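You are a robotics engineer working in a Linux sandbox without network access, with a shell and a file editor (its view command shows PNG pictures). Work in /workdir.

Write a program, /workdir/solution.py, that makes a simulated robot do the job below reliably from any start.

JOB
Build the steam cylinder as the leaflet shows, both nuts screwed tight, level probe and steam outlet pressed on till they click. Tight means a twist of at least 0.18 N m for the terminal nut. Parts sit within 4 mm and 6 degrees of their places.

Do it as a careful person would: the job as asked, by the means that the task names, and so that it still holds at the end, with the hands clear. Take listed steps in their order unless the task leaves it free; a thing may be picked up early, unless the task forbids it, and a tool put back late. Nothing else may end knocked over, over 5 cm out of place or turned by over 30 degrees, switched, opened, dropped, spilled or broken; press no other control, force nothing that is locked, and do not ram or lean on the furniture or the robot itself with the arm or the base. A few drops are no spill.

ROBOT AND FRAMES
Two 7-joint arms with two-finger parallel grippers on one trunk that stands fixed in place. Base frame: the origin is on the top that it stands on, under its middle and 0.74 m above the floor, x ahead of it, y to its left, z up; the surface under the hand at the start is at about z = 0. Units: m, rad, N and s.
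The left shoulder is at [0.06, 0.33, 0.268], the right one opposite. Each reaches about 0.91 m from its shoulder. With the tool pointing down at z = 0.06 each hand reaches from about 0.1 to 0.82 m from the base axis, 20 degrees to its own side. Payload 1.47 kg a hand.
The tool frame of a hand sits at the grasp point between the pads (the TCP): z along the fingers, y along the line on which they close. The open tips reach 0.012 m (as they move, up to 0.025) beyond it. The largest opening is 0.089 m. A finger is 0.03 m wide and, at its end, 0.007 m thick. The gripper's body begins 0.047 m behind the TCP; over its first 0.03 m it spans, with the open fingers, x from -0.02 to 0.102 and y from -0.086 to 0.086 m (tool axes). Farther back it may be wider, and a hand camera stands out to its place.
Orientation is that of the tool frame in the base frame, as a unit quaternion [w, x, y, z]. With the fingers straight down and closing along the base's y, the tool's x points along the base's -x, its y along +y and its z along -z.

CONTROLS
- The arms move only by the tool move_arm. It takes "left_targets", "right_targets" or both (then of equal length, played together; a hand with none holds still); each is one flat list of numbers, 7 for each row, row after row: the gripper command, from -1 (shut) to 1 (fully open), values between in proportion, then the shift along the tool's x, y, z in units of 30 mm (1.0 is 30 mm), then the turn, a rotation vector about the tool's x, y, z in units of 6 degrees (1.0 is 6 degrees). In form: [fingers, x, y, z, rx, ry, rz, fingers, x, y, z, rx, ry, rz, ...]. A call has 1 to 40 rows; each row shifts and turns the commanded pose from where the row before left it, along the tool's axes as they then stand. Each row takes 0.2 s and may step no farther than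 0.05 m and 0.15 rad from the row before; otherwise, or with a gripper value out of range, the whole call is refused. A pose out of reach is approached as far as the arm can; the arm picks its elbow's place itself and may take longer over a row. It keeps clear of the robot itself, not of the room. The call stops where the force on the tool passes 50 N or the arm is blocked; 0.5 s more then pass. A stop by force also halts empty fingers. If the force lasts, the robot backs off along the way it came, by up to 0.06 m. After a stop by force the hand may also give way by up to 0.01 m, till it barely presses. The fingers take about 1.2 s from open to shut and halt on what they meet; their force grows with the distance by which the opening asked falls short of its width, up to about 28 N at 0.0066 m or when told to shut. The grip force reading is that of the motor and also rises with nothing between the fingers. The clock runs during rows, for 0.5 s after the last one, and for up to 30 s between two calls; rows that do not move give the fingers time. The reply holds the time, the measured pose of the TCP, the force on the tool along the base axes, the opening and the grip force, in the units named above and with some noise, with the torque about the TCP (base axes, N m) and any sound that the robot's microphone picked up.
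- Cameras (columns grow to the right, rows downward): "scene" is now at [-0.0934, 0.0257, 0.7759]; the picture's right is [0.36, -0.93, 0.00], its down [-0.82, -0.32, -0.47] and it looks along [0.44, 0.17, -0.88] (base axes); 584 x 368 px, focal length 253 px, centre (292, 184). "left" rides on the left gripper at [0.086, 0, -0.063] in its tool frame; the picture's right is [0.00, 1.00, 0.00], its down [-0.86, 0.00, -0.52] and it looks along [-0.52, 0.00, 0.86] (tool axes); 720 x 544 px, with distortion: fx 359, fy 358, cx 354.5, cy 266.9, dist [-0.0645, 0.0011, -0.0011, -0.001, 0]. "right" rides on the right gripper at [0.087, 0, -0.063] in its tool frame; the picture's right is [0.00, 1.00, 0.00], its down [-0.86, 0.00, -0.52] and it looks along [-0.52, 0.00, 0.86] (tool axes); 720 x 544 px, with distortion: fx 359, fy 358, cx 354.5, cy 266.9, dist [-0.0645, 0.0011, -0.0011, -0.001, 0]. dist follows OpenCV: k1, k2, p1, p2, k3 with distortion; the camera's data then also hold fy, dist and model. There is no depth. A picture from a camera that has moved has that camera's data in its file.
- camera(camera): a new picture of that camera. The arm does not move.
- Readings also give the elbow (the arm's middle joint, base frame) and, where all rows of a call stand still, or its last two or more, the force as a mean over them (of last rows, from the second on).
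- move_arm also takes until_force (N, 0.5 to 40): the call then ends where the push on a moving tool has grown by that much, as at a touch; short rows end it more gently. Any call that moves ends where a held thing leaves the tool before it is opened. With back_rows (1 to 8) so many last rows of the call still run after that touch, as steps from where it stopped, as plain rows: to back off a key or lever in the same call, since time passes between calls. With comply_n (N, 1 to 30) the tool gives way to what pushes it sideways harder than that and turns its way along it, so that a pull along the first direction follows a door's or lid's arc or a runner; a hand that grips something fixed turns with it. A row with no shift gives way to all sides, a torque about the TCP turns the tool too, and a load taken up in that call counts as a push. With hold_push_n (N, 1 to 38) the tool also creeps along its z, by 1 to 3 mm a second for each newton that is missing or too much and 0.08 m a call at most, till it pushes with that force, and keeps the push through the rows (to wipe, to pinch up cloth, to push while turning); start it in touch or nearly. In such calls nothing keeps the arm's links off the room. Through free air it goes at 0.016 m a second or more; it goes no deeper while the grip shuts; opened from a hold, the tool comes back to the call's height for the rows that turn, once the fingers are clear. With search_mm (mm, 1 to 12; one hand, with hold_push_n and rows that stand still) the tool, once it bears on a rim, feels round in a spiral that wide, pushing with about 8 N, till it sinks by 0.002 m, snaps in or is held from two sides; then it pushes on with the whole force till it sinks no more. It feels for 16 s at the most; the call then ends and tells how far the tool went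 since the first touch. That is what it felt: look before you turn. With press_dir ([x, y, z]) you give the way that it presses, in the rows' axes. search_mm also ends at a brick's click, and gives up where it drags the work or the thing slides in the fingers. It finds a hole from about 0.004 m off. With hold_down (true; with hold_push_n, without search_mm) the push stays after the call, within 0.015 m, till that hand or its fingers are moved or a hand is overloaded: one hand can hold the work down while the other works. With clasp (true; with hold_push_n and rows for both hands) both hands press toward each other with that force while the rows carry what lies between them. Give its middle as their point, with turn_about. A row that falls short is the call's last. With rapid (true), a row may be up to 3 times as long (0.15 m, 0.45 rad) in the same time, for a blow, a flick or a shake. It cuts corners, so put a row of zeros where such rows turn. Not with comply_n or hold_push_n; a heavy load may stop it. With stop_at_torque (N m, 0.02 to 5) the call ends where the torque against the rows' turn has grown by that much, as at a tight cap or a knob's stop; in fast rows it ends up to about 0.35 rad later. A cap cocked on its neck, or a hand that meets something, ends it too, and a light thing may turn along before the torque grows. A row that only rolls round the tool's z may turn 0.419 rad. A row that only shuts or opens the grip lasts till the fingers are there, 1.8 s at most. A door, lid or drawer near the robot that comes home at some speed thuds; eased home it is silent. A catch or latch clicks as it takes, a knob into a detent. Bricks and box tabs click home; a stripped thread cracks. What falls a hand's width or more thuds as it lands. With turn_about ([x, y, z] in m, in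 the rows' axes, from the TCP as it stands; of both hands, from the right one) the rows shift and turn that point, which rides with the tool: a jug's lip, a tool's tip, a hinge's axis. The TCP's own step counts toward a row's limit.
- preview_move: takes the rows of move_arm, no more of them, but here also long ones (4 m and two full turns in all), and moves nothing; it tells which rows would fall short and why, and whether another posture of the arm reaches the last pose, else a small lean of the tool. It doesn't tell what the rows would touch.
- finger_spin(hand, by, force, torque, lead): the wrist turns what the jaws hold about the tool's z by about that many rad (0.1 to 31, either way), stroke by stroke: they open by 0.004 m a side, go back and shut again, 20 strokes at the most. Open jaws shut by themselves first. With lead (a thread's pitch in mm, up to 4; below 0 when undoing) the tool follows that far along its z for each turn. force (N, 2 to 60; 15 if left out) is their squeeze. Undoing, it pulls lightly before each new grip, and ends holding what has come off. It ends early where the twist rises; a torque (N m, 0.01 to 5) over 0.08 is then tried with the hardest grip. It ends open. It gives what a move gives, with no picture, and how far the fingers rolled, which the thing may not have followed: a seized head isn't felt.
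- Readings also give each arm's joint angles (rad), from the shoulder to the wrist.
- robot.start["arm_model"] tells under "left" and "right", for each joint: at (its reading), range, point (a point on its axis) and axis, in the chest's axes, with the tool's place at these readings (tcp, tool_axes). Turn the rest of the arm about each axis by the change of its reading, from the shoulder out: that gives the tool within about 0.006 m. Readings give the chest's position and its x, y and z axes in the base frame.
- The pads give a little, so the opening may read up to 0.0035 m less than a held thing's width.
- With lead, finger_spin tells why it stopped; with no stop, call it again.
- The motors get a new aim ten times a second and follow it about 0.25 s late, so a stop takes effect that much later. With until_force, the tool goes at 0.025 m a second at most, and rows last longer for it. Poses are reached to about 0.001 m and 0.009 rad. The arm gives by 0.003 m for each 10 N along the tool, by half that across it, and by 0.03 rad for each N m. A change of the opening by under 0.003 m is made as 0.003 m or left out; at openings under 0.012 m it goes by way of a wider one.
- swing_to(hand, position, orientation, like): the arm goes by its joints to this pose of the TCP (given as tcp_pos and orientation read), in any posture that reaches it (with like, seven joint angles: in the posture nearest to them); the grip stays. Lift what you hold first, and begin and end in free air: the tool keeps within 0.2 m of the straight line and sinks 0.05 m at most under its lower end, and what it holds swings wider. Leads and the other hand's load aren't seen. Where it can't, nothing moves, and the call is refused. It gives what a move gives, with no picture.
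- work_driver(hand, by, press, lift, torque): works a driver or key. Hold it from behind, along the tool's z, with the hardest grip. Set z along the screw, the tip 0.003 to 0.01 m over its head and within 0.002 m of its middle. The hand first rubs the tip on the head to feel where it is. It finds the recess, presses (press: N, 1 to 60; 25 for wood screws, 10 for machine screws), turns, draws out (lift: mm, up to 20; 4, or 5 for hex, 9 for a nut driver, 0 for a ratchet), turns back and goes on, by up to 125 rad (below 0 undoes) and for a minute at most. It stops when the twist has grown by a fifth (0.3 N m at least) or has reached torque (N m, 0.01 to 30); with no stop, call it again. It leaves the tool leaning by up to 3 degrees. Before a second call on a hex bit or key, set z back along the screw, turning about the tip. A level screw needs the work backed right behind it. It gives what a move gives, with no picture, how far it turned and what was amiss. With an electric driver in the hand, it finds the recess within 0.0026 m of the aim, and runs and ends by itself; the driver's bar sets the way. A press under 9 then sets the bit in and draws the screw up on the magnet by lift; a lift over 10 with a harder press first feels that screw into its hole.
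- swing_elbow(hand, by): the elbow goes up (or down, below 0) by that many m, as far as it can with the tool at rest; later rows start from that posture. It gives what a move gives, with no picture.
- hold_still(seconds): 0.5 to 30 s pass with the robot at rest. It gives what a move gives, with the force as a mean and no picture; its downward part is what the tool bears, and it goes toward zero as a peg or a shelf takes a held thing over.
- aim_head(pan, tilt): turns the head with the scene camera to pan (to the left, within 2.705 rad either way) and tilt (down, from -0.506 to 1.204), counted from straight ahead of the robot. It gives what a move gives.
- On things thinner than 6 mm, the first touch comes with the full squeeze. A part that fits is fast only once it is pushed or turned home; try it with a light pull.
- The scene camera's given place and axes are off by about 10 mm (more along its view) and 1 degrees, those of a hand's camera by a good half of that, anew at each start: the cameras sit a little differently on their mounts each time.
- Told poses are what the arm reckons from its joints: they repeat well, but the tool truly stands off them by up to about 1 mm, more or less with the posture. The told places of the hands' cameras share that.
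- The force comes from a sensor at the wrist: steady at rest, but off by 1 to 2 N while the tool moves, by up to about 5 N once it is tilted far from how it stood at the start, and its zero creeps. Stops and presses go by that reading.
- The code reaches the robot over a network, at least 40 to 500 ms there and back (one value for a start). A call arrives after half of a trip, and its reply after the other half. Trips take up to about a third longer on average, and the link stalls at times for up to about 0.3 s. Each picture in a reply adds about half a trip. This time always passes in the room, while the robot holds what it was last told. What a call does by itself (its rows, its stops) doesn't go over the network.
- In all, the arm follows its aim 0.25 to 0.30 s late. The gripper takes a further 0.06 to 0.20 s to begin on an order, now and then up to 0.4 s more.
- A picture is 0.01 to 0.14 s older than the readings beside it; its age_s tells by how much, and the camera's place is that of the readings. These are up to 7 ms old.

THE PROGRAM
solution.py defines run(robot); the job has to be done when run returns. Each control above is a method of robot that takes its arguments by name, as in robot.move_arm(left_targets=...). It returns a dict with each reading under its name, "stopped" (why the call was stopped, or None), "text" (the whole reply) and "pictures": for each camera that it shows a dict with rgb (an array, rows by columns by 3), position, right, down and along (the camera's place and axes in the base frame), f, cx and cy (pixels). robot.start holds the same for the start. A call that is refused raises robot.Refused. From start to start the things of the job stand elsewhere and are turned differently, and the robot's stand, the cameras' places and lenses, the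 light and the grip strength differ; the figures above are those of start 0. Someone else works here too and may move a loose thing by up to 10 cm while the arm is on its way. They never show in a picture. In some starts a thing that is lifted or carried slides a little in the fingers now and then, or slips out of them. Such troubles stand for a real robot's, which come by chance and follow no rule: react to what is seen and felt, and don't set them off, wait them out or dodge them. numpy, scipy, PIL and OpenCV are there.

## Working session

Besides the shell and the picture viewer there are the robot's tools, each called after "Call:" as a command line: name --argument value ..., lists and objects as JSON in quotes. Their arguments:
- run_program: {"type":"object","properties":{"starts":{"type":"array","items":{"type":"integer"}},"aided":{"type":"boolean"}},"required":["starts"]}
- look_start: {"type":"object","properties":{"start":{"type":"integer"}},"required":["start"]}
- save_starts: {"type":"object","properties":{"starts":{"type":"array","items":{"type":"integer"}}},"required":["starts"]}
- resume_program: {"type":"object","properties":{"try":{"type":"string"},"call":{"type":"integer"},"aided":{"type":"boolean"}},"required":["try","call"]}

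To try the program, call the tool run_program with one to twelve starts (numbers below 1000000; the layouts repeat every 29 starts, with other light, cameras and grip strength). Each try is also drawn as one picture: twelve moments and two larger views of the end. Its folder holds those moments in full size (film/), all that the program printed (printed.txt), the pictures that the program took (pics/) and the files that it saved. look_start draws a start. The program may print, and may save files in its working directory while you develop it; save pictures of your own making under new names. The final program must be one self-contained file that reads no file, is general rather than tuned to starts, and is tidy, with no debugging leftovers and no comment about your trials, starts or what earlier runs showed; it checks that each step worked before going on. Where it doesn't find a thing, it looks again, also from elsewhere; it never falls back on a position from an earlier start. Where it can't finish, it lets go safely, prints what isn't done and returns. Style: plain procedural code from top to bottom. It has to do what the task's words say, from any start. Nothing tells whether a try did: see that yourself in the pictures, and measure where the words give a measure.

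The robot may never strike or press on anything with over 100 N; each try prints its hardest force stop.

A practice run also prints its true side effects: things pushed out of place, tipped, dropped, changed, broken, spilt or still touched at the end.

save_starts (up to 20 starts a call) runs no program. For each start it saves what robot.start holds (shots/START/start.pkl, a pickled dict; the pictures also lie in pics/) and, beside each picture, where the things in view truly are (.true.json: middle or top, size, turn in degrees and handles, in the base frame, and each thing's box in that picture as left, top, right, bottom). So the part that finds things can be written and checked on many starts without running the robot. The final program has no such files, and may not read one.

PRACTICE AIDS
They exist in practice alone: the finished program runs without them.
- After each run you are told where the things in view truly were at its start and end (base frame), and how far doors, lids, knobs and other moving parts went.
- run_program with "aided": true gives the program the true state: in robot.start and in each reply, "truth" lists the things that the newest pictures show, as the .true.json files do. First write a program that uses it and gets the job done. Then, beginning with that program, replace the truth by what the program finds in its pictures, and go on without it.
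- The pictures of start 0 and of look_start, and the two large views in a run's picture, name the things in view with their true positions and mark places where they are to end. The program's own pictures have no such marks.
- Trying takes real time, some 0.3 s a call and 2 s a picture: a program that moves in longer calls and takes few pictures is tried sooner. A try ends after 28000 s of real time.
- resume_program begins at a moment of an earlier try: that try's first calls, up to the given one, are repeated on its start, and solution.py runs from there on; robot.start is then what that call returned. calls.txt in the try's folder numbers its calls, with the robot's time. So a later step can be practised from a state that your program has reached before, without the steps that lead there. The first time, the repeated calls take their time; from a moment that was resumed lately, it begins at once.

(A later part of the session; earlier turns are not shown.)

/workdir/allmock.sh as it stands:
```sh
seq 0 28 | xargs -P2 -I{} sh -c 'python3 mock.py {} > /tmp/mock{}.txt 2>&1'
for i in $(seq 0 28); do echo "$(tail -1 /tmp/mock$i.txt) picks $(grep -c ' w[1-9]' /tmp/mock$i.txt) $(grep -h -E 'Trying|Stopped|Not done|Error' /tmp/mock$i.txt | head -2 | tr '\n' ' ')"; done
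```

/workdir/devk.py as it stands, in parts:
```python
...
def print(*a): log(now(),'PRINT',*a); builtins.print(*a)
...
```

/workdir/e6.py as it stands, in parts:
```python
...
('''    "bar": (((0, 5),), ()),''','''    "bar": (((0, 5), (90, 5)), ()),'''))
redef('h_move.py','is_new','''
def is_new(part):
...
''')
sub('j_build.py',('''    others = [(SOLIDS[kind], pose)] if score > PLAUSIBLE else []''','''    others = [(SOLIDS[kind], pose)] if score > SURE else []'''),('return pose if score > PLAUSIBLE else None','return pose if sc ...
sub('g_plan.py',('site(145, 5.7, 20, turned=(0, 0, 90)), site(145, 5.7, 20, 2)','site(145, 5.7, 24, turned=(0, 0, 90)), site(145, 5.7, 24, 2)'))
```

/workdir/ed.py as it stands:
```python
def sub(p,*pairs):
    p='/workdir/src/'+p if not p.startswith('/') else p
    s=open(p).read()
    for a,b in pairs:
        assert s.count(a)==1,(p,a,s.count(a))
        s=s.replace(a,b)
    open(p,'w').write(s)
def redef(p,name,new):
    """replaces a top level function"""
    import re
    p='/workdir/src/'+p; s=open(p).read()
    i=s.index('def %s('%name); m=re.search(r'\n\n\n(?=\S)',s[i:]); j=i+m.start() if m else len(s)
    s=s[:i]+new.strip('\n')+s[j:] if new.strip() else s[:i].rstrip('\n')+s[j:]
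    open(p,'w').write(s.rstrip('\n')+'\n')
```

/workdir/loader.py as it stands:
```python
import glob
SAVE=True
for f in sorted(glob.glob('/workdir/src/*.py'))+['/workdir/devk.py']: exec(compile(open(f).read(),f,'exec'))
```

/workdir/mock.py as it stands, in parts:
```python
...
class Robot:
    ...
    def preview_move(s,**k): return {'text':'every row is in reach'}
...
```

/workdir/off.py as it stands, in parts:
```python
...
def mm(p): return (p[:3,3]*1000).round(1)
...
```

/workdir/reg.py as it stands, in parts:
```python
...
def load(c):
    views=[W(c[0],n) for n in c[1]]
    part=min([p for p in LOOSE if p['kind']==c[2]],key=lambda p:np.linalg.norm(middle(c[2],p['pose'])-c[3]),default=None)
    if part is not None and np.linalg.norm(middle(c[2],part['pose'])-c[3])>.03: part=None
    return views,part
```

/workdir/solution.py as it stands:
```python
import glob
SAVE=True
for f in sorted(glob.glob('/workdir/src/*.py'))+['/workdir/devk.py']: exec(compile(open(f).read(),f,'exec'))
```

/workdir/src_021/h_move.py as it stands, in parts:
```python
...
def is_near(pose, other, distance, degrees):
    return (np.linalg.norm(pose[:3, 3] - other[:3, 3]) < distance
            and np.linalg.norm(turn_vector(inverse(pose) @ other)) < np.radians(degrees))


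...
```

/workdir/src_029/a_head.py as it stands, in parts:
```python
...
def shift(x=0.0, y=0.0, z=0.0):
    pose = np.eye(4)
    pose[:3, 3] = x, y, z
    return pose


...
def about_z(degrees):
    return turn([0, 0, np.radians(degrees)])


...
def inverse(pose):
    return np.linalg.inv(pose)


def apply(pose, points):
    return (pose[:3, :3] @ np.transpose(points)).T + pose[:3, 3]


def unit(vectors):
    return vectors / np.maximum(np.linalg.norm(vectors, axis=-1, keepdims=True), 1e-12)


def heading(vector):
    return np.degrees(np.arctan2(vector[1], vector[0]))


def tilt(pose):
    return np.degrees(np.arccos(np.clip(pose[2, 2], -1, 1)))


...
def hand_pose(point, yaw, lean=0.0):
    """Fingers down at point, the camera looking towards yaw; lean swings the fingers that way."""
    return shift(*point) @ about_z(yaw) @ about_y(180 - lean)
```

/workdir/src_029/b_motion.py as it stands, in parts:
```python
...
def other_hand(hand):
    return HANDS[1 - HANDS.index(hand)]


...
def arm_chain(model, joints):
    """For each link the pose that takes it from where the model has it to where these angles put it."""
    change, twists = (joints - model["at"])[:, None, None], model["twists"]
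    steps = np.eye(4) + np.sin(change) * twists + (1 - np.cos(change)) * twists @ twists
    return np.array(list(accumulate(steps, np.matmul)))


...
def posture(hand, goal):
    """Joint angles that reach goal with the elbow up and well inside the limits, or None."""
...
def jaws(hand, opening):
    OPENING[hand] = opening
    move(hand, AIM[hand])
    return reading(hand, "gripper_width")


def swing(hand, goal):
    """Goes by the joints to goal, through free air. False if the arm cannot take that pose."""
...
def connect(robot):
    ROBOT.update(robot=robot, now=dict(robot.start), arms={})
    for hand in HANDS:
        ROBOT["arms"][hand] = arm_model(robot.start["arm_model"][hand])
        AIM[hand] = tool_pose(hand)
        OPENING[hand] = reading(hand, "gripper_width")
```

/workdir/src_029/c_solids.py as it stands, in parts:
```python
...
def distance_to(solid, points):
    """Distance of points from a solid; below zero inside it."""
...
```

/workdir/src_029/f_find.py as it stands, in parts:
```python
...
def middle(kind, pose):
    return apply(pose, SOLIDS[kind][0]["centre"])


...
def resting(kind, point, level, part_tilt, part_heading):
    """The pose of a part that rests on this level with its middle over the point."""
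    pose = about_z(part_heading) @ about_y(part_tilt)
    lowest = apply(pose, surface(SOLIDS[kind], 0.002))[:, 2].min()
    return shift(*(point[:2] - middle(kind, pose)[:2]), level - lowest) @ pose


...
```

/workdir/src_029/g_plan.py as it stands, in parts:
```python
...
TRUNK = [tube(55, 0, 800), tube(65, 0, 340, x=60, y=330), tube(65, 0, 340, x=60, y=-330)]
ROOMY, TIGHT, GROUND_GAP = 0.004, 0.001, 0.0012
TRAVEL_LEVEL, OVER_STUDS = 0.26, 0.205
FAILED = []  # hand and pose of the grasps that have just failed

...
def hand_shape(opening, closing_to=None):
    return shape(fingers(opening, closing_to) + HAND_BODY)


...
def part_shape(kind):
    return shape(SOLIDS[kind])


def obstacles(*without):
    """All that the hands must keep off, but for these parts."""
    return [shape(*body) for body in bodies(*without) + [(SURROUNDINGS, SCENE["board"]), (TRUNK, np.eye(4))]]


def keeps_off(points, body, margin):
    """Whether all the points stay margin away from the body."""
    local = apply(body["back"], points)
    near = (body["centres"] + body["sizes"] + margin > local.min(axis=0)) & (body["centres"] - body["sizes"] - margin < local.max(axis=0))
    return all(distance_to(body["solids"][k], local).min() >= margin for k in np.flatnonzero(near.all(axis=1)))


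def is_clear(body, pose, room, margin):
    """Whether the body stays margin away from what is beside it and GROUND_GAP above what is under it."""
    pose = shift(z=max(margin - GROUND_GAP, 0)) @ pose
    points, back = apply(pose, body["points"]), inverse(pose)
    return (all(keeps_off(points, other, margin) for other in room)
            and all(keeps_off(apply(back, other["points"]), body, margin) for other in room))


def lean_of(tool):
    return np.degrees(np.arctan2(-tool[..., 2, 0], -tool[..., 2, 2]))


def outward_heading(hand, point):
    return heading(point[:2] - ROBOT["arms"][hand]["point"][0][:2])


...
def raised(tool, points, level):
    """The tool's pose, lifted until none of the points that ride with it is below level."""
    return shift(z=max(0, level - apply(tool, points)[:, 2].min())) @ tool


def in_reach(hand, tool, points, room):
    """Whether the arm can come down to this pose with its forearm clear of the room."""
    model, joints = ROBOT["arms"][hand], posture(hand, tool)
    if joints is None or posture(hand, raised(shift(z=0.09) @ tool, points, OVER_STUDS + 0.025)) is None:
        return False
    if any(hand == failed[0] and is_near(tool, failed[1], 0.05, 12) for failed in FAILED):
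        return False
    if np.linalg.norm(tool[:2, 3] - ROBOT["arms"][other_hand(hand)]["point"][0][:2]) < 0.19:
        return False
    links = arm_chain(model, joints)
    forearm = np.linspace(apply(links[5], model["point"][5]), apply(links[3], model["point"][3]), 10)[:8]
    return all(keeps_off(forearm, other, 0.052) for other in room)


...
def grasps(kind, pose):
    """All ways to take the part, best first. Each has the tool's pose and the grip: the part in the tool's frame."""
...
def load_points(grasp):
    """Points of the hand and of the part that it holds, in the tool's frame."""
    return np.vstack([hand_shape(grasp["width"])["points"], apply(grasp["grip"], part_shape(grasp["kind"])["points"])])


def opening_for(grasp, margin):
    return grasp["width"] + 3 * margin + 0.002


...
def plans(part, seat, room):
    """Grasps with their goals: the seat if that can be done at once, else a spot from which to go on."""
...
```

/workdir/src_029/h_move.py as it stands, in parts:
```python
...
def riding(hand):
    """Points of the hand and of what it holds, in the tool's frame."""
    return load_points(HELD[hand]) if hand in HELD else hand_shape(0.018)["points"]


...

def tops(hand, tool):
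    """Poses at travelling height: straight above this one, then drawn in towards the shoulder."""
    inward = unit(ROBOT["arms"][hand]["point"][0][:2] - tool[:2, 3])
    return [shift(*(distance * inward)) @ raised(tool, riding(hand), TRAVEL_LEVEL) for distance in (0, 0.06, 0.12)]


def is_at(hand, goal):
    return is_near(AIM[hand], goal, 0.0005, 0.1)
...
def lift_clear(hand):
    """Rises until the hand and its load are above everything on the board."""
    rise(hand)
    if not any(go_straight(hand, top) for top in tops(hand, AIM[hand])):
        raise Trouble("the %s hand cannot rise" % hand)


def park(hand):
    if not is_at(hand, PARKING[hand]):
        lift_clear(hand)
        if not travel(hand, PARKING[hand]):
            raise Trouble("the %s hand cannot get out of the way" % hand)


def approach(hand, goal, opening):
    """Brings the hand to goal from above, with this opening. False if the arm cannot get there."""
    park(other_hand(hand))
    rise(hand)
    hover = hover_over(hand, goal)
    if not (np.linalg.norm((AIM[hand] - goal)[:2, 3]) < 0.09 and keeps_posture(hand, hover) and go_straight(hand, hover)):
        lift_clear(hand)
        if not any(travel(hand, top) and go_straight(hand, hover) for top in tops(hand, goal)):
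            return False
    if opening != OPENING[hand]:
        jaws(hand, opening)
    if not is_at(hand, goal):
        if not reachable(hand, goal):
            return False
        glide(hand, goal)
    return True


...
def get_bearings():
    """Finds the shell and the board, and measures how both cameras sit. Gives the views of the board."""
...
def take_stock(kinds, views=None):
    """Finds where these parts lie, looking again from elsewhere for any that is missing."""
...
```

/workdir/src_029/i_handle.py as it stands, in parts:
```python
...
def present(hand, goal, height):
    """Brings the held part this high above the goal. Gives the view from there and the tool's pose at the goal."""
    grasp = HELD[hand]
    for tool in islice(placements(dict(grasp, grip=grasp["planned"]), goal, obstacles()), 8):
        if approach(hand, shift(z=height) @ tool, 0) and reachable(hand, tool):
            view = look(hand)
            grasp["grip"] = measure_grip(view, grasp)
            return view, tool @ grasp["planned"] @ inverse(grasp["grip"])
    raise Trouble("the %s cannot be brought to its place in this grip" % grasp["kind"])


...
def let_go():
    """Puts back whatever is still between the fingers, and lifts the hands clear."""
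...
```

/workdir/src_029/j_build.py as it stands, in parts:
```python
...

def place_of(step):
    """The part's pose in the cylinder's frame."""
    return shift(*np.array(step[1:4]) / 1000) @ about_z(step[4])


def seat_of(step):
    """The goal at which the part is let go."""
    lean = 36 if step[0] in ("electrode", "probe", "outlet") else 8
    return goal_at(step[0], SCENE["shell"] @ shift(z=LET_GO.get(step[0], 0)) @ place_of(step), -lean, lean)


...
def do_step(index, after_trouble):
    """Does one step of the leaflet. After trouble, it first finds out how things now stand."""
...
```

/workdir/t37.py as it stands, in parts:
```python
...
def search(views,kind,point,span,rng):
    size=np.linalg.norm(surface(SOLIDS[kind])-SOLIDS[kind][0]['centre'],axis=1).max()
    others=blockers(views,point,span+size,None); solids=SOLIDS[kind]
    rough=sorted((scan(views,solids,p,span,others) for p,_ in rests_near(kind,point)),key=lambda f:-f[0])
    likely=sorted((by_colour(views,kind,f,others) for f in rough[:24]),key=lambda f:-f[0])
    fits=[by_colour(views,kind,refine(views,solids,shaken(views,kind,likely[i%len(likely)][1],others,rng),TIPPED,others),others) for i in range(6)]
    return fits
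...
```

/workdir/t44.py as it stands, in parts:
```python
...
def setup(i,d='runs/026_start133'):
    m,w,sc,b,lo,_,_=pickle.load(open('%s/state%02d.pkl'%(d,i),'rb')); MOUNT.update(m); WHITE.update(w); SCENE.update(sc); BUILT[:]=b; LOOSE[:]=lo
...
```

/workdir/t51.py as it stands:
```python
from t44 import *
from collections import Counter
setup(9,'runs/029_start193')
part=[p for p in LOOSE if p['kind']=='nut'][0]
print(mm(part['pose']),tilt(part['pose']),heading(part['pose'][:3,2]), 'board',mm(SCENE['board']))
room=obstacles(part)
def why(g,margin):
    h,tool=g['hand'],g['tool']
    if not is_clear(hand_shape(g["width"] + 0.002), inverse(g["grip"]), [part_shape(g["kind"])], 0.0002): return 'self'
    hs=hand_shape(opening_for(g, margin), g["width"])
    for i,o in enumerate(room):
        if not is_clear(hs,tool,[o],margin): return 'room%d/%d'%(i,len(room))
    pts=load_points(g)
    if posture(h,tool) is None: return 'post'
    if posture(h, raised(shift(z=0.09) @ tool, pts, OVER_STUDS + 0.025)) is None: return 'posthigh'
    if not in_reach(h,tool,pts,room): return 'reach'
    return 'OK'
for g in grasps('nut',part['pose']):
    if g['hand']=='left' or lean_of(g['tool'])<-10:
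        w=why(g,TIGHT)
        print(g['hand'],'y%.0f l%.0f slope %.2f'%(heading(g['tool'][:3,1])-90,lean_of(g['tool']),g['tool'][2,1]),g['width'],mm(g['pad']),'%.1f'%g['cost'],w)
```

```bash
cd /workdir && cat > e7.py <<'EOF'
import glob,re,pickle
for f in sorted(glob.glob('/workdir/src/*.py')): exec(compile(open(f).read(),f,'exec'))
def run(robot):
    connect(robot); out=[]
    for h in HANDS: swing(h,PARKING[h])
    for h in HANDS:
        s=1 if h=='left' else -1; b=ROBOT['arms'][other_hand(h)]['point'][0]
        OPENING[h]=0.04; jaws(h,0.04)
        for th in (0,20,40,60,80):
            d=np.array([np.cos(np.radians(th)),s*np.sin(np.radians(th)),0]); p0=np.r_[b[:2],0]+.3*d
            for yaw in (0,60,120,180,240,300):
                g=hand_pose(p0+[0,0,.3],yaw)
                if not (swing(h,g) or (swing(h,hand_pose((.36,0,.33),yaw)) and swing(h,g))): out.append((h,th,yaw,None,None,'noswing')); continue
                for z in (.04,.1,.16,.22,.285):
                    poses=[g]+[shift(z=(z-.3)*k/4)@g for k in range(1,5)]; poses+=[shift(*(-d*.005*k))@poses[-1] for k in range(1,37)]
                    rows=[]
                    for a,c in zip(poses,poses[1:]):
                        ch=inverse(a)@c; rows+=[-.1,*ch[:3,3]/.03,0,0,0]
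                    t=robot.preview_move(**{h+'_targets':[float(x) for x in rows]})['text']
                    m=re.search(r'\(row (\d+): ([^;]*);',t)
                    out.append((h,th,yaw,z,poses[int(m.group(1))] if m else None,m.group(2) if m else t[:80]))
        swing(h,hand_pose((.36,0,.33),180)); swing(h,PARKING[h])
        pickle.dump(out,open('out.pkl','wb'))
EOF
cp e7.py solution.py
```

```text
(no output)
```

Call:
run_program --starts '[0]' --aided true

```text
start 0: the program ran to its end; ended at 259 s after 298 calls; force stops 0; side effects: none; picture: runs/030_start0/film.png
truly, at the start (base frame, m): tall strainer middle [0.457, -0.158, 0.066], turned 125.0 degrees; electrode middle [0.43, 0.018, 0.092], turned -90.0 degrees; electrode middle [0.43, -0.047, 0.092], turned -90.0 degrees; spacer bar middle [0.225, 0.18, 0.027], turned -90.0 degrees; rim gasket middle [0.27, 0.37, 0.025], turned -90.0 degrees; cylinder lid middle [0.44, 0.37, 0.024], turned -90.0 degrees; sealing washer middle [0.32, 0.02, 0.024], turned -90.0 degrees; sealing washer middle [0.32, -0.04, 0.024], turned -90.0 degrees; terminal nut middle [0.197, 0.081, 0.019], turned -178.0 degrees; terminal nut middle [0.278, -0.028, 0.019], turned -131.0 degrees; level probe middle [0.197, -0.082, 0.02], turned 41.0 degrees; steam outlet middle [0.209, -0.143, 0.027], turned 124.0 degrees; cylinder shell middle [0.355, 0.18, 0.081], turned -90.0 degrees; cylinder kit board middle [0.355, 0.18, 0.024], turned -90.0 degrees; blue work t-shirt middle [0.358, -0.358, 0.048], its own corners (two of the hem, then the upper outer ends) [[0.349, -0.265, 0.009], [0.377, -0.369, 0.006], [0.228, -0.278, 0.016], [0.417, -0.289, 0.005]], the middle of its top edge [0.325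, -0.467, 0.009], 12% lying open; cylinder leaflet middle [0.642, 0.385, 0.133], turned -90.0 degrees
truly, at the end (base frame, m): tall strainer middle [0.457, -0.158, 0.066], turned 125.0 degrees; electrode middle [0.43, 0.018, 0.092], turned -90.0 degrees; electrode middle [0.43, -0.047, 0.092], turned -90.0 degrees; spacer bar middle [0.225, 0.18, 0.027], turned -90.0 degrees; rim gasket middle [0.27, 0.37, 0.025], turned -90.0 degrees; cylinder lid middle [0.44, 0.37, 0.024], turned -90.0 degrees; sealing washer middle [0.32, 0.02, 0.024], turned -90.0 degrees; sealing washer middle [0.32, -0.04, 0.024], turned -90.0 degrees; terminal nut middle [0.197, 0.081, 0.019], turned -178.0 degrees; terminal nut middle [0.278, -0.028, 0.019], turned -131.0 degrees; level probe middle [0.197, -0.082, 0.02], turned 41.0 degrees; steam outlet middle [0.209, -0.143, 0.027], turned 124.0 degrees; blue work t-shirt middle [0.358, -0.358, 0.048], its own corners (two of the hem, then the upper outer ends) [[0.349, -0.265, 0.009], [0.377, -0.369, 0.006], [0.228, -0.278, 0.016], [0.417, -0.289, 0.005]], the middle of its top edge [0.325, -0.467, 0.009], 12% lying open; white laundry tote middle [0.335, -0.366, 0.038], turned -180.0 degrees; red lead middle [0.381, 0.65, 0.003]; yellow lead middle [0.381, 0.698, 0.003]
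```

```bash
cd /workdir && cp loader.py solution.py && cat > t53.py <<'EOF'
from t44 import *
out=pickle.load(open('runs/030_start0/out.pkl','rb'))
from collections import Counter
print(Counter(o[5] for o in out))
for h in HANDS:
    b=ROBOT['arms'][other_hand(h)]['point'][0]
    print(h,'TCP distance at first refusal; columns yaw 0..300, each z .04 .1 .16 .22 .285')
    for th in (0,20,40,60,80):
        l=[]
        for yaw in (0,60,120,180,240,300):
            os_=[o for o in out if o[:3]==(h,th,yaw)]
            l.append(' '.join('---' if o[4] is None else '%3.0f'%(1000*np.linalg.norm(o[4][:2,3]-b[:2])) for o in os_).ljust(19))
        print('%2d'%th,' | '.join(l))
EOF
python3 t53.py
```

```text
Counter({'the arm would meet the other arm': 230, 'noswing': 14})
left TCP distance at first refusal; columns yaw 0..300, each z .04 .1 .16 .22 .285
 0 ---                 | ---                 | ---                 | ---                 | ---                 | ---                
20 165 155 225 210 180 | 150 160 165 170 150 | 150 155 160 160 140 | 150 155 170 155 125 | 150 155 160 170 150 | 155 150 165 165 140
40 170 170 200 220 200 | 170 170 215 205 165 | 170 185 180 200 185 | 170 170 185 180 155 | 170 170 185 175 155 | ---                
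60 175 175 185 195 185 | 175 180 240 250 230 | 175 175 190 195 195 | 175 180 185 195 180 | 175 180 190 195 180 | 175 175 185 190 195
80 170 180 180 195 205 | 175 180 180 240 250 | 170 180 205 215 195 | 170 180 190 195 205 | 175 180 180 200 195 | 170 180 180 190 190
right TCP distance at first refusal; columns yaw 0..300, each z .04 .1 .16 .22 .285
 0 ---                 | ---                 | ---                 | ---                 | ---                 | ---                
20 165 160 225 220 190 | 160 155 170 170 145 | 155 160 165 170 160 | 155 160 175 165 135 | 155 160 165 170 145 | 155 165 170 170 160
40 170 170 195 215 205 | ---                 | 170 170 190 180 160 | 170 170 185 185 165 | 170 185 180 200 195 | 170 170 220 210 170
60 175 175 185 195 190 | 175 175 180 190 195 | 175 175 190 195 185 | 175 180 185 195 190 | 175 175 185 195 190 | 175 175 235 250 235
80 165 180 180 190 210 | 165 180 180 185 190 | 165 180 180 200 200 | 165 180 190 190 210 | 165 180 205 215 195 | 165 180 180 230 250
```

```bash
cd /workdir && python3 - <<'EOF'
from ed import *
sub('g_plan.py',('''def in_reach(hand, tool, points, room):
    """Whether the arm can come down to this pose with its forearm clear of the room."""
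    model, joints = ROBOT["arms"][hand], posture(hand, tool)
    if joints is None or posture(hand, raised(shift(z=0.09) @ tool, points, OVER_STUDS + 0.025)) is None:
        return False
    if any(hand == failed[0] and is_near(tool, failed[1], 0.05, 12) for failed in FAILED):
        return False
    if np.linalg.norm(tool[:2, 3] - ROBOT["arms"][other_hand(hand)]["point"][0][:2]) < 0.19:
        return False
    links = arm_chain(model, joints)
    forearm = np.linspace(apply(links[5], model["point"][5]), apply(links[3], model["point"][3]), 10)[:8]
    return all(keeps_off(forearm, other, 0.052) for other in room)
''','''def is_possible(hand, tool):
    """Whether the arm can take this pose, well away from the other arm's shoulder."""
    from_shoulder = apply(tool, hand_shape(0.018)["points"]) - ROBOT["arms"][other_hand(hand)]["point"][0]
    return np.linalg.norm(from_shoulder[:, :2], axis=1).min() > 0.15 and posture(hand, tool) is not None


def tops(hand, tool, points):
    """The possible poses at travelling height: straight above this one, then ever farther aside."""
    for distance, angle in [(0, 0), *product((0.06, 0.12), (180, 0, 90, -90))]:
        aside = apply(about_z(outward_heading(hand, tool[:3, 3]) + angle), [distance, 0, 0])
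        if is_possible(hand, top := shift(*aside) @ raised(tool, points, TRAVEL_LEVEL)):
            yield top


def in_reach(hand, tool, points, room):
    """Whether the arm can come down to this pose with its forearm clear of the room."""
    if (any(hand == failed[0] and is_near(tool, failed[1], 0.05, 12) for failed in FAILED)
            or not all(is_possible(hand, pose) for pose in (tool, raised(shift(z=0.09) @ tool, points, OVER_STUDS + 0.025)))
            or next(tops(hand, tool, points), None) is None):
        return False
    model = ROBOT["arms"][hand]
    links = arm_chain(model, posture(hand, tool))
    forearm = np.linspace(apply(links[5], model["point"][5]), apply(links[3], model["point"][3]), 10)[:8]
    return all(keeps_off(forearm, other, 0.052) for other in room)
'''))
sub('h_move.py',('''def tops(hand, tool):
    """Poses at travelling height: straight above this one, then drawn in towards the shoulder."""
    inward = unit(ROBOT["arms"][hand]["point"][0][:2] - tool[:2, 3])
    return [shift(*(distance * inward)) @ raised(tool, riding(hand), TRAVEL_LEVEL) for distance in (0, 0.06, 0.12)]


''',''),('for top in tops(hand, AIM[hand])','for top in tops(hand, AIM[hand], riding(hand))'),('for top in tops(hand, goal))','for top in islice(tops(hand, goal, riding(hand)), 3))'))
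EOF
cat >> t51.py <<'EOF'
for g in grasps('nut',part['pose']):
    if g['hand']=='left' and why(g,TIGHT)=='reach':
        m=ROBOT['arms']['left']; j=posture('left',g['tool']); links=arm_chain(m,j)
        fa=np.linspace(apply(links[5], m["point"][5]), apply(links[3], m["point"][3]), 10)[:8]
        print('WHY',np.degrees(j).round(),[keeps_off(fa,o,.052) for o in room],[round(distance_to(s,fa).min(),3) for s in TRUNK],fa[[0,-1]].round(3).tolist())
EOF
python3 t51.py | grep WHY
cat > t54.py <<'EOF'
# no-plan share near the bases
from t44 import *
def near_base(i,t,n,seed=0,d='runs/026_start133'):
    rng=np.random.default_rng(seed); k=STEPS[i][0]; c=0
    while c<n:
        setup(i,d); LOOSE[:]=[p for p in LOOSE if p['kind']!=k]
        s=rng.choice([-1,1]); r=rng.uniform(.13,.25); a=rng.uniform(-.3,1.3); pt=np.array([.06+r*np.cos(a),s*(.33-r*np.sin(a)),0])
        loc=apply(inverse(SCENE['board']),pt)
        if pt[0]<.13: continue
        lev=.012 if abs(loc[0])<.17 and abs(loc[1])<.42 else 0
        pose=resting(k,pt,lev,t,rng.uniform(0,360))
        room=obstacles()
        if is_clear(part_shape(k),shift(z=.002)@pose,room,.0005):
            c+=1; part={'kind':k,'pose':pose}; LOOSE.append(part); yield part
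if __name__=='__main__':
  for i,t in eval(sys.argv[1]):
    o=[];t0=time.time();n=16
    for part in near_base(i,t,n):
        p=next(plans(part,seat_of(STEPS[i]),obstacles(part)),None)
        if p is None: o.append((middle(part['kind'],part['pose'])[:2]*1000).round().astype(int).tolist()+[round(heading(part['pose'][:3,2]))])
    print(STEPS[i][0],t,'%d/%d'%(len(o),n),o,'%.0f s'%(time.time()-t0),'shell',mm(SCENE['shell']),flush=True)
EOF
(timeout 560 python3 t54.py "[(9,0),(9,90)]" > /tmp/a.txt &  timeout 560 python3 t54.py "[(10,90),(11,101)]" > /tmp/b.txt; wait); cat /tmp/a.txt /tmp/b.txt
```

```text
WHY [  44.  -25.    0.  176.   -1.   48. -141.] [True, True, True, True, True, False] [np.float64(0.227), np.float64(0.042), np.float64(0.498)] [[0.174, 0.222, 0.293], [0.042, 0.347, 0.497]]
WHY [  44.  -25.    0.  176.   -1.   49. -141.] [True, True, True, True, True, False] [np.float64(0.226), np.float64(0.042), np.float64(0.498)] [[0.173, 0.222, 0.294], [0.042, 0.348, 0.497]]
WHY [-14. -21.  29. 174.  36.  58. 167.] [True, True, True, True, True, False] [np.float64(0.24), np.float64(0.051), np.float64(0.562)] [[0.226, 0.289, 0.284], [0.056, 0.29, 0.497]]
WHY [-14. -21.  29. 174.  36.  58. 167.] [True, True, True, True, True, False] [np.float64(0.24), np.float64(0.051), np.float64(0.562)] [[0.226, 0.289, 0.284], [0.055, 0.29, 0.497]]
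nut 0 1/16 [[171, -172, 0]] 127 s shell [355.7  80.9   0.3]
nut 90 1/16 [[171, -172, 149]] 101 s shell [355.7  80.9   0.3]
probe 90 1/16 [[293, 265, -154]] 19 s shell [355.3  81.2   0.5]
outlet 101 0/16 [] 24 s shell [355.   81.2   0.5]
```

```bash
cd /workdir && python3 - <<'EOF'
from ed import *
sub('g_plan.py',('''    links = arm_chain(model, posture(hand, tool))
    forearm = np.linspace(apply(links[5], model["point"][5]), apply(links[3], model["point"][3]), 10)[:8]
''','''    forearm = apply(arm_chain(model, posture(hand, tool))[4], model["point"][5] + np.linspace(0, 0.27 * model["axis"][4], 8))
'''))
EOF
cat > t55.py <<'EOF'
from t54 import *
from collections import Counter
def why(g,margin,room):
    h,tool=g['hand'],g['tool']
    if not is_clear(hand_shape(g["width"] + 0.002), inverse(g["grip"]), [part_shape(g["kind"])], 0.0002): return 'self'
    hs=hand_shape(opening_for(g, margin), g["width"])
    for i,o in enumerate(room):
        if not is_clear(hs,tool,[o],margin): return {0:'shell',1:'board',len(room)-1:'trunk',len(room)-2:'surr'}.get(i,'part')
    pts=load_points(g)
    if posture(h,tool) is None: return 'post'
    if not is_possible(h,tool): return 'other'
    if not is_possible(h, raised(shift(z=0.09) @ tool, pts, OVER_STUDS + 0.025)): return 'high'
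    if not in_reach(h,tool,pts,room): return 'reach'
    return 'OK'
def explain(part):
    room=obstacles(part); c={}
    for g in grasps(part['kind'],part['pose']):
        c.setdefault((g['hand'],round(lean_of(g['tool']))),Counter())[why(g,TIGHT,room)]+=1
    for k in sorted(c): print('  ',k,dict(c[k]))
if __name__=='__main__':
    setup(9,'runs/029_start193'); part=[p for p in LOOSE if p['kind']=='nut'][0]; explain(part)
    t0=time.time(); p=next(plans(part,seat_of(STEPS[9]),obstacles(part)),None); print(p and (p[0]['hand'],lean_of(p[0]['tool']),p[0]['opening'],mm(p[1]['pose'])),time.time()-t0)
    for part in near_base(9,0,16):
        if abs(part['pose'][0,3]-.171)<.002 and abs(part['pose'][1,3]+.172)<.002:
            explain(part)
            t0=time.time(); p=next(plans(part,seat_of(STEPS[9]),obstacles(part)),None); print(p and (p[0]['hand'],lean_of(p[0]['tool']),p[0]['opening'],mm(p[1]['pose'])),time.time()-t0)
EOF
python3 t55.py
```

```text
   ('left', -68) {'trunk': 8, 'shell': 8}
   ('left', -45) {'trunk': 8, 'shell': 9, 'board': 1}
   ('left', -30) {'board': 6, 'shell': 8, 'trunk': 4, 'OK': 2}
   ('left', -15) {'board': 18, 'trunk': 6, 'post': 2, 'OK': 2}
   ('left', 0) {'board': 79, 'post': 34, 'shell': 11, 'surr': 2, 'trunk': 6}
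   ('left', 15) {'shell': 11, 'board': 11, 'trunk': 4, 'post': 2}
   ('left', 25) {'shell': 8, 'board': 8, 'trunk': 2, 'post': 2}
   ('left', 33) {'shell': 10, 'trunk': 6, 'board': 4}
   ('right', -68) {'trunk': 8, 'shell': 8}
   ('right', -45) {'trunk': 8, 'shell': 9, 'board': 1}
   ('right', -30) {'board': 6, 'shell': 8, 'trunk': 4, 'other': 2}
   ('right', -15) {'board': 18, 'trunk': 6, 'other': 4}
   ('right', 0) {'board': 79, 'other': 34, 'shell': 11, 'surr': 2, 'trunk': 6}
   ('right', 15) {'shell': 11, 'board': 11, 'trunk': 4, 'other': 2}
   ('right', 25) {'shell': 8, 'board': 8, 'trunk': 2, 'other': 2}
   ('right', 33) {'shell': 10, 'trunk': 6, 'board': 4}
('left', np.float64(-15.000000000000005), 0.0396, array([ 436.9, -185.7,   24.8])) 46.50193238258362
   ('left', -68) {'board': 36, 'shell': 6, 'part': 6}
   ('left', -45) {'board': 42, 'part': 6}
   ('left', -30) {'board': 62, 'part': 10}
   ('left', -15) {'board': 89, 'part': 6, 'other': 1}
   ('left', 0) {'board': 398, 'part': 34}
   ('left', 15) {'board': 89, 'part': 6, 'other': 1}
   ('left', 25) {'board': 66, 'part': 6}
   ('left', 33) {'board': 64, 'part': 8}
   ('right', -68) {'board': 36, 'part': 6, 'shell': 6}
   ('right', -45) {'board': 42, 'part': 6}
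   ('right', -30) {'board': 62, 'part': 10}
   ('right', -15) {'board': 89, 'part': 6, 'post': 1}
   ('right', 0) {'board': 398, 'part': 34}
   ('right', 15) {'board': 89, 'part': 6, 'post': 1}
   ('right', 25) {'board': 66, 'part': 6}
   ('right', 33) {'board': 64, 'part': 8}
None 41.236746072769165
```

```bash
cd /workdir && python3 - <<'EOF'
from ed import *
sub('i_handle.py',('''            return view, tool @ grasp["planned"] @ inverse(grasp["grip"])
    raise''','''            return view, tool @ grasp["planned"] @ inverse(grasp["grip"])
        FAILED.append((hand, tool))
    raise'''))
redef('j_build.py','''def run(robot):
    connect(robot)
    done, setbacks, views = 0, 0, None
    while done < len(STEPS) and setbacks < MOST_SETBACKS:
        try:
            if views is None:
                views = get_bearings()
                take_stock([step[0] for step in STEPS], views)
            do_step(done, setbacks > 0)
            done, setbacks = done + 1, 0
        except Trouble as trouble:
            setbacks += 1
            print("Setback:", trouble)
    with suppress(Trouble):
        let_go()
    for hand in HANDS:
        with suppress(Trouble):
            park(hand)
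    print("Not done: " + ", ".join(step[0] for step in STEPS[done:]) if STEPS[done:] else "The steam cylinder is built.")
''')
sub('j_build.py',('''def place_of(step):''','''MOST_SETBACKS = 8  # in one step


def place_of(step):'''))
sub('g_plan.py',('FAILED = []  # hand and pose of the grasps that have just failed','FAILED = []  # hand and pose of the grasps and placements that have just failed'))
EOF
head -8 src/j_build.py; tail -25 src/j_build.py; sed -i "s/Trying|Stopped/Setback/" allmock.sh; timeout 570 bash allmock.sh
```

```text
# ---------------------------------------------------------------- the steps of the leaflet

def place_of(step):
    """The part's pose in the cylinder's frame."""
    return shift(*np.array(step[1:4]) / 1000) @ about_z(step[4])

    FAILED.clear()


def run(robot):
    connect(robot)
    done, setbacks = 0, 0
    try:
        take_stock([step[0] for step in STEPS], get_bearings())
        while done < len(STEPS):
            try:
                do_step(done, setbacks > 0)
                done, setbacks = done + 1, 0
            except Trouble as trouble:
                setbacks += 1
                if setbacks > 7:
                    raise
                print("Trying again:", trouble)
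    except Trouble as trouble:
        print("Stopped:", trouble)
        with suppress(Trouble):
            let_go()
    for hand in HANDS:
        with suppress(Trouble):
            park(hand)
    print("Not done: " + ", ".join(step[0] for step in STEPS[done:]) if STEPS[done:] else "The steam cylinder is built.")Traceback (most recent call last):
  File "<stdin>", line 6, in <module>
TypeError: redef() missing 1 required positional argument: 'new'
```

```bash
cd /workdir && pkill -f mock.py; cat ed.py; python3 - <<'EOF'
from ed import *
redef('j_build.py','run','''def run(robot):
    connect(robot)
    done, setbacks, views = 0, 0, None
    while done < len(STEPS) and setbacks < MOST_SETBACKS:
        try:
            if views is None:
                views = get_bearings()
                take_stock([step[0] for step in STEPS], views)
            do_step(done, setbacks > 0)
            done, setbacks = done + 1, 0
        except Trouble as trouble:
            setbacks += 1
            print("Setback:", trouble)
    with suppress(Trouble):
        let_go()
    for hand in HANDS:
        with suppress(Trouble):
            park(hand)
    print("Not done: " + ", ".join(step[0] for step in STEPS[done:]) if STEPS[done:] else "The steam cylinder is built.")
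''')
sub('j_build.py',('''def place_of(step):''','''MOST_SETBACKS = 8  # in one step


def place_of(step):'''))
sub('g_plan.py',('FAILED = []  # hand and pose of the grasps that have just failed','FAILED = []  # hand and pose of the grasps and placements that have just failed'))
EOF
head -8 src/j_build.py; tail -21 src/j_build.py; grep -n "FAILED.append" src/*.py; for i in $(seq 0 28); do tail -1 /tmp/mock$i.txt; done
```

```text
def sub(p,*pairs):
    p='/workdir/src/'+p if not p.startswith('/') else p
    s=open(p).read()
    for a,b in pairs:
        assert s.count(a)==1,(p,a,s.count(a))
        s=s.replace(a,b)
    open(p,'w').write(s)
def redef(p,name,new):
    """replaces a top level function"""
    import re
    p='/workdir/src/'+p; s=open(p).read()
    i=s.index('def %s('%name); m=re.search(r'\n\n\n(?=\S)',s[i:]); j=i+m.start() if m else len(s)
    s=s[:i]+new.strip('\n')+s[j:] if new.strip() else s[:i].rstrip('\n')+s[j:]
    open(p,'w').write(s.rstrip('\n')+'\n')


# ---------------------------------------------------------------- the steps of the leaflet

MOST_SETBACKS = 8  # in one step


def place_of(step):


def run(robot):
    connect(robot)
    done, setbacks, views = 0, 0, None
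    while done < len(STEPS) and setbacks < MOST_SETBACKS:
        try:
            if views is None:
                views = get_bearings()
                take_stock([step[0] for step in STEPS], views)
            do_step(done, setbacks > 0)
            done, setbacks = done + 1, 0
        except Trouble as trouble:
            setbacks += 1
            print("Setback:", trouble)
    with suppress(Trouble):
        let_go()
    for hand in HANDS:
        with suppress(Trouble):
            park(hand)
    print("Not done: " + ", ".join(step[0] for step in STEPS[done:]) if STEPS[done:] else "The steam cylinder is built.")
src/i_handle.py:9:        FAILED.append((hand, grasp["tool"]))
src/i_handle.py:17:        FAILED.append((hand, grasp["tool"]))
src/i_handle.py:30:        FAILED.append((hand, grasp["tool"]))
src/i_handle.py:67:        FAILED.append((hand, tool))
layout 0 robot time 1153 calls 491 cpu 27
layout 1 robot time 1293 calls 571 cpu 40
layout 2 robot time 1165 calls 493 cpu 27
layout 3 robot time 1181 calls 502 cpu 30
layout 4 robot time 1267 calls 552 cpu 48
layout 5 robot time 1174 calls 499 cpu 28
layout 6 robot time 1169 calls 498 cpu 29
layout 7 robot time 1287 calls 554 cpu 44
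layout 8 robot time 1174 calls 499 cpu 28
layout 9 robot time 1160 calls 491 cpu 31
layout 10 robot time 1228 calls 532 cpu 54
layout 11 robot time 1172 calls 505 cpu 215
layout 12 robot time 1288 calls 559 cpu 49
layout 13 robot time 1157 calls 491 cpu 25
layout 14 robot time 1175 calls 504 cpu 27
layout 15 robot time 1167 calls 501 cpu 27
layout 16 robot time 1230 calls 534 cpu 37
layout 17 robot time 1144 calls 489 cpu 46
layout 18 robot time 1231 calls 535 cpu 33
layout 19 robot time 1221 calls 527 cpu 68
layout 20 robot time 1221 calls 525 cpu 36
layout 21 robot time 1177 calls 506 cpu 27
layout 22 robot time 1172 calls 500 cpu 27
layout 23 robot time 1170 calls 502 cpu 25
layout 24 robot time 1170 calls 497 cpu 28
layout 25 robot time 1259 calls 546 cpu 42
layout 28 robot time 1150 calls 488 cpu 24
```

```bash
cd /workdir && cat /tmp/mock11.txt | tail -16; for i in 10 12 19 28 1; do echo "== $i"; tail -12 /tmp/mock$i.txt | tr '\n' ';' | sed 's/  */ /g'; echo; done; python3 tab.py | sed -n '1,2p;12,14p'
```

```text
    225   9s bar left y90 l33 w26
    276  10s bar left y90 l0 w26
    333  12s gasket left y-255 l0 w8
    372  13s lid left y-195 l0 w24
    420  14s washer left y-240 l0 w24
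    469  15s washer left y-240 l0 w24
    516  17s nut left y-255 l0 w26
    548  17s nut left y-139 l0 w0
Trying again: no way was found to grip the nut
    763 205s nut left y-150 l0 w0
    951 207s probe left y-255 l0 w16
    992 208s probe left y-260 l-68 w16
   1065 213s outlet left y-127 l0 w34
   1104 214s outlet left y-260 l-68 w23
The steam cylinder is built.
layout 11 robot time 1172 calls 505 cpu 215
== 10
 468 16s washer left y-240 l0 w24; 519 36s nut left y-255 l15 w26; 564 38s nut right y-172 l0 w26; 601 39s nut left y-139 l0 w0; 783 40s nut left y-240 l0 w26; 822 41s nut left y-150 l0 w0; 1008 45s probe right y-92 l0 w16; 1053 46s probe left y75 l-68 w16; 1123 51s outlet left y-87 l15 w23; 1160 52s outlet left y-260 l-68 w23;The steam cylinder is built.;layout 10 robot time 1228 calls 532 cpu 54;
== 12
 541 15s nut left y-124 l0 w0; 725 29s nut left y-136 l15 w26; 777 36s nut left y-241 l-68 w26; 813 38s nut left y-260 l-68 w26; 845 38s nut left y-175 l0 w26; 878 39s nut left y-139 l0 w0; 1059 41s probe left y-269 l-15 w16; 1104 42s probe left y45 l-68 w16; 1178 46s outlet left y-181 l0 w23; 1219 47s outlet left y45 l-68 w23;The steam cylinder is built.;layout 12 robot time 1288 calls 559 cpu 49;
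== 19
 456 12s washer left y75 l0 w24; 505 13s nut left y-240 l0 w26; 543 14s nut left y-124 l0 w0; 726 58s nut left y-8 l-15 w26; 767 60s nut left y45 l-68 w26; 809 61s nut right y30 l0 w26; 849 62s nut left y-139 l0 w0; 1031 64s probe left y-212 l0 w16; 1075 65s probe left y45 l-68 w16; 1151 67s outlet left y47 l-68 w23;The steam cylinder is built.;layout 19 robot time 1221 calls 527 cpu 68;
== 28
 399 9s washer left y-225 l0 w24; 447 10s washer right y-135 l0 w24; 492 12s nut left y-240 l0 w26; 524 12s nut left y-124 l0 w0; 705 18s nut left y-180 l0 w26; 743 19s nut left y45 l-68 w26; 785 20s nut right y-166 l0 w26; 822 20s nut left y-139 l0 w0; 1000 21s probe right y-244 l-68 w16; 1081 23s outlet right y-263 l-68 w23;The steam cylinder is built.;layout 28 robot time 1150 calls 488 cpu 24;
== 1
 526 15s nut left y-240 l0 w26; 565 16s nut left y-132 l0 w0; 750 24s nut left y-180 l0 w26; 798 27s nut left y45 l-68 w26; 840 29s nut right y-167 l0 w26; 877 30s nut left y-145 l0 w0; 1062 32s probe left y-206 l0 w16; 1107 33s probe left y45 l-68 w16; 1180 37s outlet left y-53 l0 w23; 1224 39s outlet left y45 l-68 w23;The steam cylinder is built.;layout 1 robot time 1293 calls 571 cpu 40;
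 0 sh 0.355 0.180| S( 102 -338 z 66 y 125 t  0) N(-158  -99 z 19 y-178 t  0) N( -77 -208 z 19 y-131 t  0) P(-158 -262 z 20 y  41 t 90) O(-146 -323 z 27 y 124 t101) L( 287  205 z133 y -90 t  0)
 1 sh 0.355 0.130| S( 104 -118 z 66 y   2 t  0) N( -69 -338 z 19 y -99 t  0) N(-181  -32 z 13 y  75 t 90) P( -64 -394 z 20 y  64 t 90) O(-160 -260 z 27 y-143 t101) L( 282  215 z133 y -90 t  0)
11 sh 0.355 0.080| S( 165 -230 z 66 y-167 t  0) N(-178 -353 z 12 y -62 t 61) N(-148 -143 z 19 y-117 t  0) P(-101 -388 z 20 y  15 t 90) O(-110 -327 z 27 y 143 t101) L( 282  215 z133 y -90 t  0)
12 sh 0.355 0.180| S( 155 -114 z 66 y  45 t  0) N( -81 -383 z 19 y 162 t  0) N(-205 -341 z  7 y -91 t180) P( -54 -255 z 20 y   1 t 90) O(-109 -237 z 27 y  89 t101) L( 282  215 z133 y -90 t  0)
13 sh 0.355 0.180| S( 126 -277 z 66 y 166 t  0) N( -87 -144 z 19 y-143 t  0) N(-148 -265 z 19 y   0 t  0) P(-146 -325 z 20 y -57 t 90) O(-142 -212 z 27 y  62 t101) L( 284  231 z133 y -90 t  0)
```

```bash
cd /workdir && grep -A14 "STEP 9" runs/029_start185/log.txt | cut -c1-200 | head -24; cat > t56.py <<'EOF'
from t55 import *
setup(9,'runs/029_start185'); part=[p for p in LOOSE if p['kind']=='nut'][0]; print(mm(part['pose']),tilt(part['pose']),heading(part['pose'][:3,2])); explain(part)
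room=obstacles(part)
for g in grasps('nut',part['pose']):
    w=why(g,TIGHT,room)
    if g['hand']=='right' and w in('reach','high','OK'):
        m=ROBOT['arms']['right']; j=posture('right',g['tool']); fa=apply(arm_chain(m,j)[4], m["point"][5] + np.linspace(0, 0.27 * m["axis"][4], 8))
        print(w,'y%.0f l%.0f'%(heading(g['tool'][:3,1])-90,lean_of(g['tool'])),np.degrees(j).round(),[keeps_off(fa,o,.052) for o in room],round(distance_to(TRUNK[2],fa).min(),3),len(list(tops('right',g['tool'],load_points(g)))))
EOF
python3 t56.py
```

```text
 932.0   52 #357 STEP 9 nut
 955.8   53 #366   identify v78,79 0.57 nut [176.7, -274.9, 14.2] t61.0 h-179 ERR [-0.3, -1.9, 2.2] true t59 y-61
 955.8   68 #366   grasp right y-179 l33 [176.0, -274.9, 36.4] w 0.0256 open 0.0396 pad [8.0, 0.0, 19.8]
 983.7   68 #372   follow v80 0.45 d [1.9, 0.8, -0.0] nut [178.6, -274.1, 12.7] t61.0 h-179 ERR [1.6, -1.1, 0.7] true t59 y-61
 989.4   68 #374   lay down at [231.5, -199.8, 24.8] t90
1000.8   69 #379   grip v81 0.31 d [-0.0, 0.7, -0.0] [0.0, -0.0, 0.3] w 0.0252 nut [229.4, -193.4, 54.5] t90.1 h100 ERR [0.4, -1.4, 0.5] true t88 y-167 PRIOR  [1.4, -1.5, 1.0] 
1026.9   73 #390   identify v82,83 0.40 nut [228.3, -192.7, 24.8] t90.0 h100 ERR [0.3, -0.7, -0.2] true t90 y-170
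1026.9   74 #390   grasp right y-260 l-68 [225.3, -175.6, 39.6] w 0.0256 open 0.0396 pad [-8.0, 0.0, 19.8]
1048.4   74 #397   follow v84 0.34 d [-0.9, 0.2, -0.0] nut [227.4, -192.5, 24.8] t90.0 h100 ERR [-0.6, -0.5, -0.2] true t90 y-170
1054.1   74 #399   lay down at [229.8, -120.9, 12.0] t0
1060.2   75 #402   grip v85 0.68 d [-0.4, 0.7, -0.9] [-0.1, 0.0, 0.0] w 0.0252 nut [228.9, -121.7, 56.2] t0.3 h120 ERR [-1.1, -0.7, 0.2] true t0 y-104 PRIOR  [-0.5, -0.4, -0.4] 
1085.5   76 #413   identify v86,87 0.55 nut [231.1, -121.8, 19.3] t0.0 h0 ERR [0.1, -0.8, 0.3] true t0 y-105
1085.5   76 #413   grasp left y-245 l0 [231.1, -121.8, 40.8] w 0.0256 open 0.0396 pad [0.0, 0.0, 19.8]
1091.8   76 #416   follow v88 0.55 d [-0.3, 0.5, -0.0] nut [230.9, -121.3, 19.0] t0.0 h0 ERR [-0.1, -0.3, 0.0] true t0 y-105
1109.3   77 #424   grip v89 0.45 d [-0.0, 0.2, -1.6] [0.0, 0.0, 0.0] w 0.0256 nut [356.8, 28.0, 213.8] t0.3 h142 ERR [0.8, -1.0, 0.8] true t0 y-78 PRIOR  [0.4, -0.4, -0.8] 
[ 183.  -274.8    9.4] 62.077564290075394 -177.82928525300755
   ('left', -68) {'trunk': 9, 'board': 9}
   ('left', -45) {'trunk': 8, 'board': 5, 'other': 3, 'surr': 2}
   ('left', -30) {'trunk': 9, 'board': 8, 'other': 3}
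   ('left', -15) {'board': 17, 'trunk': 11}
   ('left', 0) {'board': 82, 'other': 12, 'trunk': 38}
   ('left', 15) {'board': 17, 'trunk': 4, 'other': 7}
   ('left', 25) {'board': 12, 'trunk': 2, 'other': 6}
   ('left', 33) {'board': 8, 'trunk': 6, 'other': 6}
   ('right', -68) {'trunk': 9, 'board': 9}
   ('right', -45) {'trunk': 8, 'board': 5, 'post': 1, 'surr': 2, 'reach': 2}
   ('right', -30) {'trunk': 9, 'board': 8, 'reach': 3}
   ('right', -15) {'board': 17, 'trunk': 11}
   ('right', 0) {'board': 82, 'post': 12, 'trunk': 38}
   ('right', 15) {'board': 17, 'post': 7, 'trunk': 4}
   ('right', 25) {'board': 12, 'reach': 4, 'trunk': 2, 'post': 2}
   ('right', 33) {'board': 8, 'trunk': 6, 'reach': 6}
reach y-178 l25 [ 17. -24.   0. 176.   8.  52.   8.] [True, False, True, True, False, True] 0.094 9
reach y-178 l33 [ 15. -12.   0. 169.   8.  56.   6.] [True, False, True, True, False, True] 0.132 9
reach y2 l-30 [  40.  -18.  -29.  171.   -3.   54. -165.] [True, False, True, True, False, True] 0.117 9
reach y-178 l25 [ 17. -25.   0. 176.   8.  53.   9.] [True, False, True, True, True, True] 0.091 9
reach y-178 l33 [ 15. -13.   0. 169.   8.  57.   6.] [True, False, True, True, False, True] 0.129 9
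reach y-171 l25 [ 31. -19.   0. 173.  -3.  54.  27.] [True, False, True, True, False, True] 0.111 9
reach y-171 l25 [ 31. -19.   0. 173.  -2.  54.  27.] [True, False, True, True, False, True] 0.111 9
reach y-171 l33 [ 28.  -9.   0. 166.  -0.  58.  23.] [True, False, True, True, False, True] 0.146 9
reach y-185 l33 [  1. -14.   0. 171.  17.  57. -12.] [True, False, True, True, False, True] 0.119 9
reach y9 l-30 [  29.  -13.    0.  168.   -1.   57. -156.] [True, False, True, True, False, True] 0.133 9
reach y-171 l33 [ 28.  -9.   0. 166.  -0.  58.  23.] [True, False, True, True, False, True] 0.145 9
reach y-185 l33 [  1. -14.   0. 171.  17.  57. -12.] [True, False, True, True, False, True] 0.119 9
reach y9 l-30 [  29.  -13.    0.  169.   -1.   57. -156.] [True, False, True, True, False, True] 0.133 9
reach y9 l-45 [  24.    4.    0.  156.    2.   66. -161.] [True, False, True, True, False, True] 0.196 9
reach y9 l-45 [  25.    3.    0.  157.    2.   66. -161.] [True, False, True, True, False, True] 0.194 9
```

```bash
cd /workdir && python3 - <<'EOF'
from ed import *
sub('g_plan.py',('''    forearm = apply(arm_chain(model, posture(hand, tool))[4], model["point"][5] + np.linspace(0, 0.27 * model["axis"][4], 8))
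''','''    elbow, wrist, axis = model["point"][3], model["point"][5], model["axis"][4]
    forearm = apply(arm_chain(model, posture(hand, tool))[4], np.linspace(wrist, wrist + 0.8 * axis * (axis @ (elbow - wrist)), 8))
'''))
EOF
(bash allmock.sh > /tmp/allmock.txt 2>&1 &) ; sleep 500; cat /tmp/allmock.txt
```

```text
layout 0 robot time 1151 calls 491 cpu 27 picks 15 
layout 1 robot time 1274 calls 562 cpu 34 picks 17 
layout 2 robot time 1161 calls 491 cpu 27 picks 15 
layout 3 robot time 1171 calls 497 cpu 29 picks 15 
layout 4 robot time 1257 calls 548 cpu 46 picks 18 
layout 5 robot time 1177 calls 502 cpu 27 picks 15 
layout 6 robot time 1157 calls 492 cpu 28 picks 15 
layout 7 robot time 1246 calls 536 cpu 41 picks 17 
layout 8 robot time 1153 calls 489 cpu 28 picks 15 
layout 9 robot time 1146 calls 484 cpu 29 picks 15 
layout 10 robot time 1184 calls 505 cpu 37 picks 15 
layout 11 robot time 1260 calls 551 cpu 46 picks 17 
layout 12 robot time 1273 calls 553 cpu 50 picks 18 
layout 13 robot time 1168 calls 496 cpu 27 picks 15 
layout 14 robot time 1163 calls 498 cpu 27 picks 15 
layout 15 robot time 1170 calls 503 cpu 29 picks 15 
layout 16 robot time 1241 calls 530 cpu 32 picks 16 
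layout 17 robot time 1183 calls 507 cpu 30 picks 15 
layout 18 robot time 1229 calls 535 cpu 31 picks 16 
layout 19 robot time 1214 calls 521 cpu 48 picks 16 
layout 20 robot time 1212 calls 522 cpu 36 picks 16 
layout 21 robot time 1172 calls 503 cpu 28 picks 15 
layout 22 robot time 1127 calls 469 cpu 23 picks 14 
layout 23 robot time 1167 calls 502 cpu 29 picks 15 
layout 24 robot time 1144 calls 485 cpu 29 picks 15 
layout 25 robot time 1211 calls 520 cpu 29 picks 16 
layout 26 robot time 1164 calls 500 cpu 28 picks 15 
layout 27 robot time 1155 calls 491 cpu 28 picks 15 
layout 28 robot time 1159 calls 491 cpu 29 picks 15 
```

```bash
cd /workdir && cp -r src src_031 && cp loader.py solution.py
```

```text
(no output)
```

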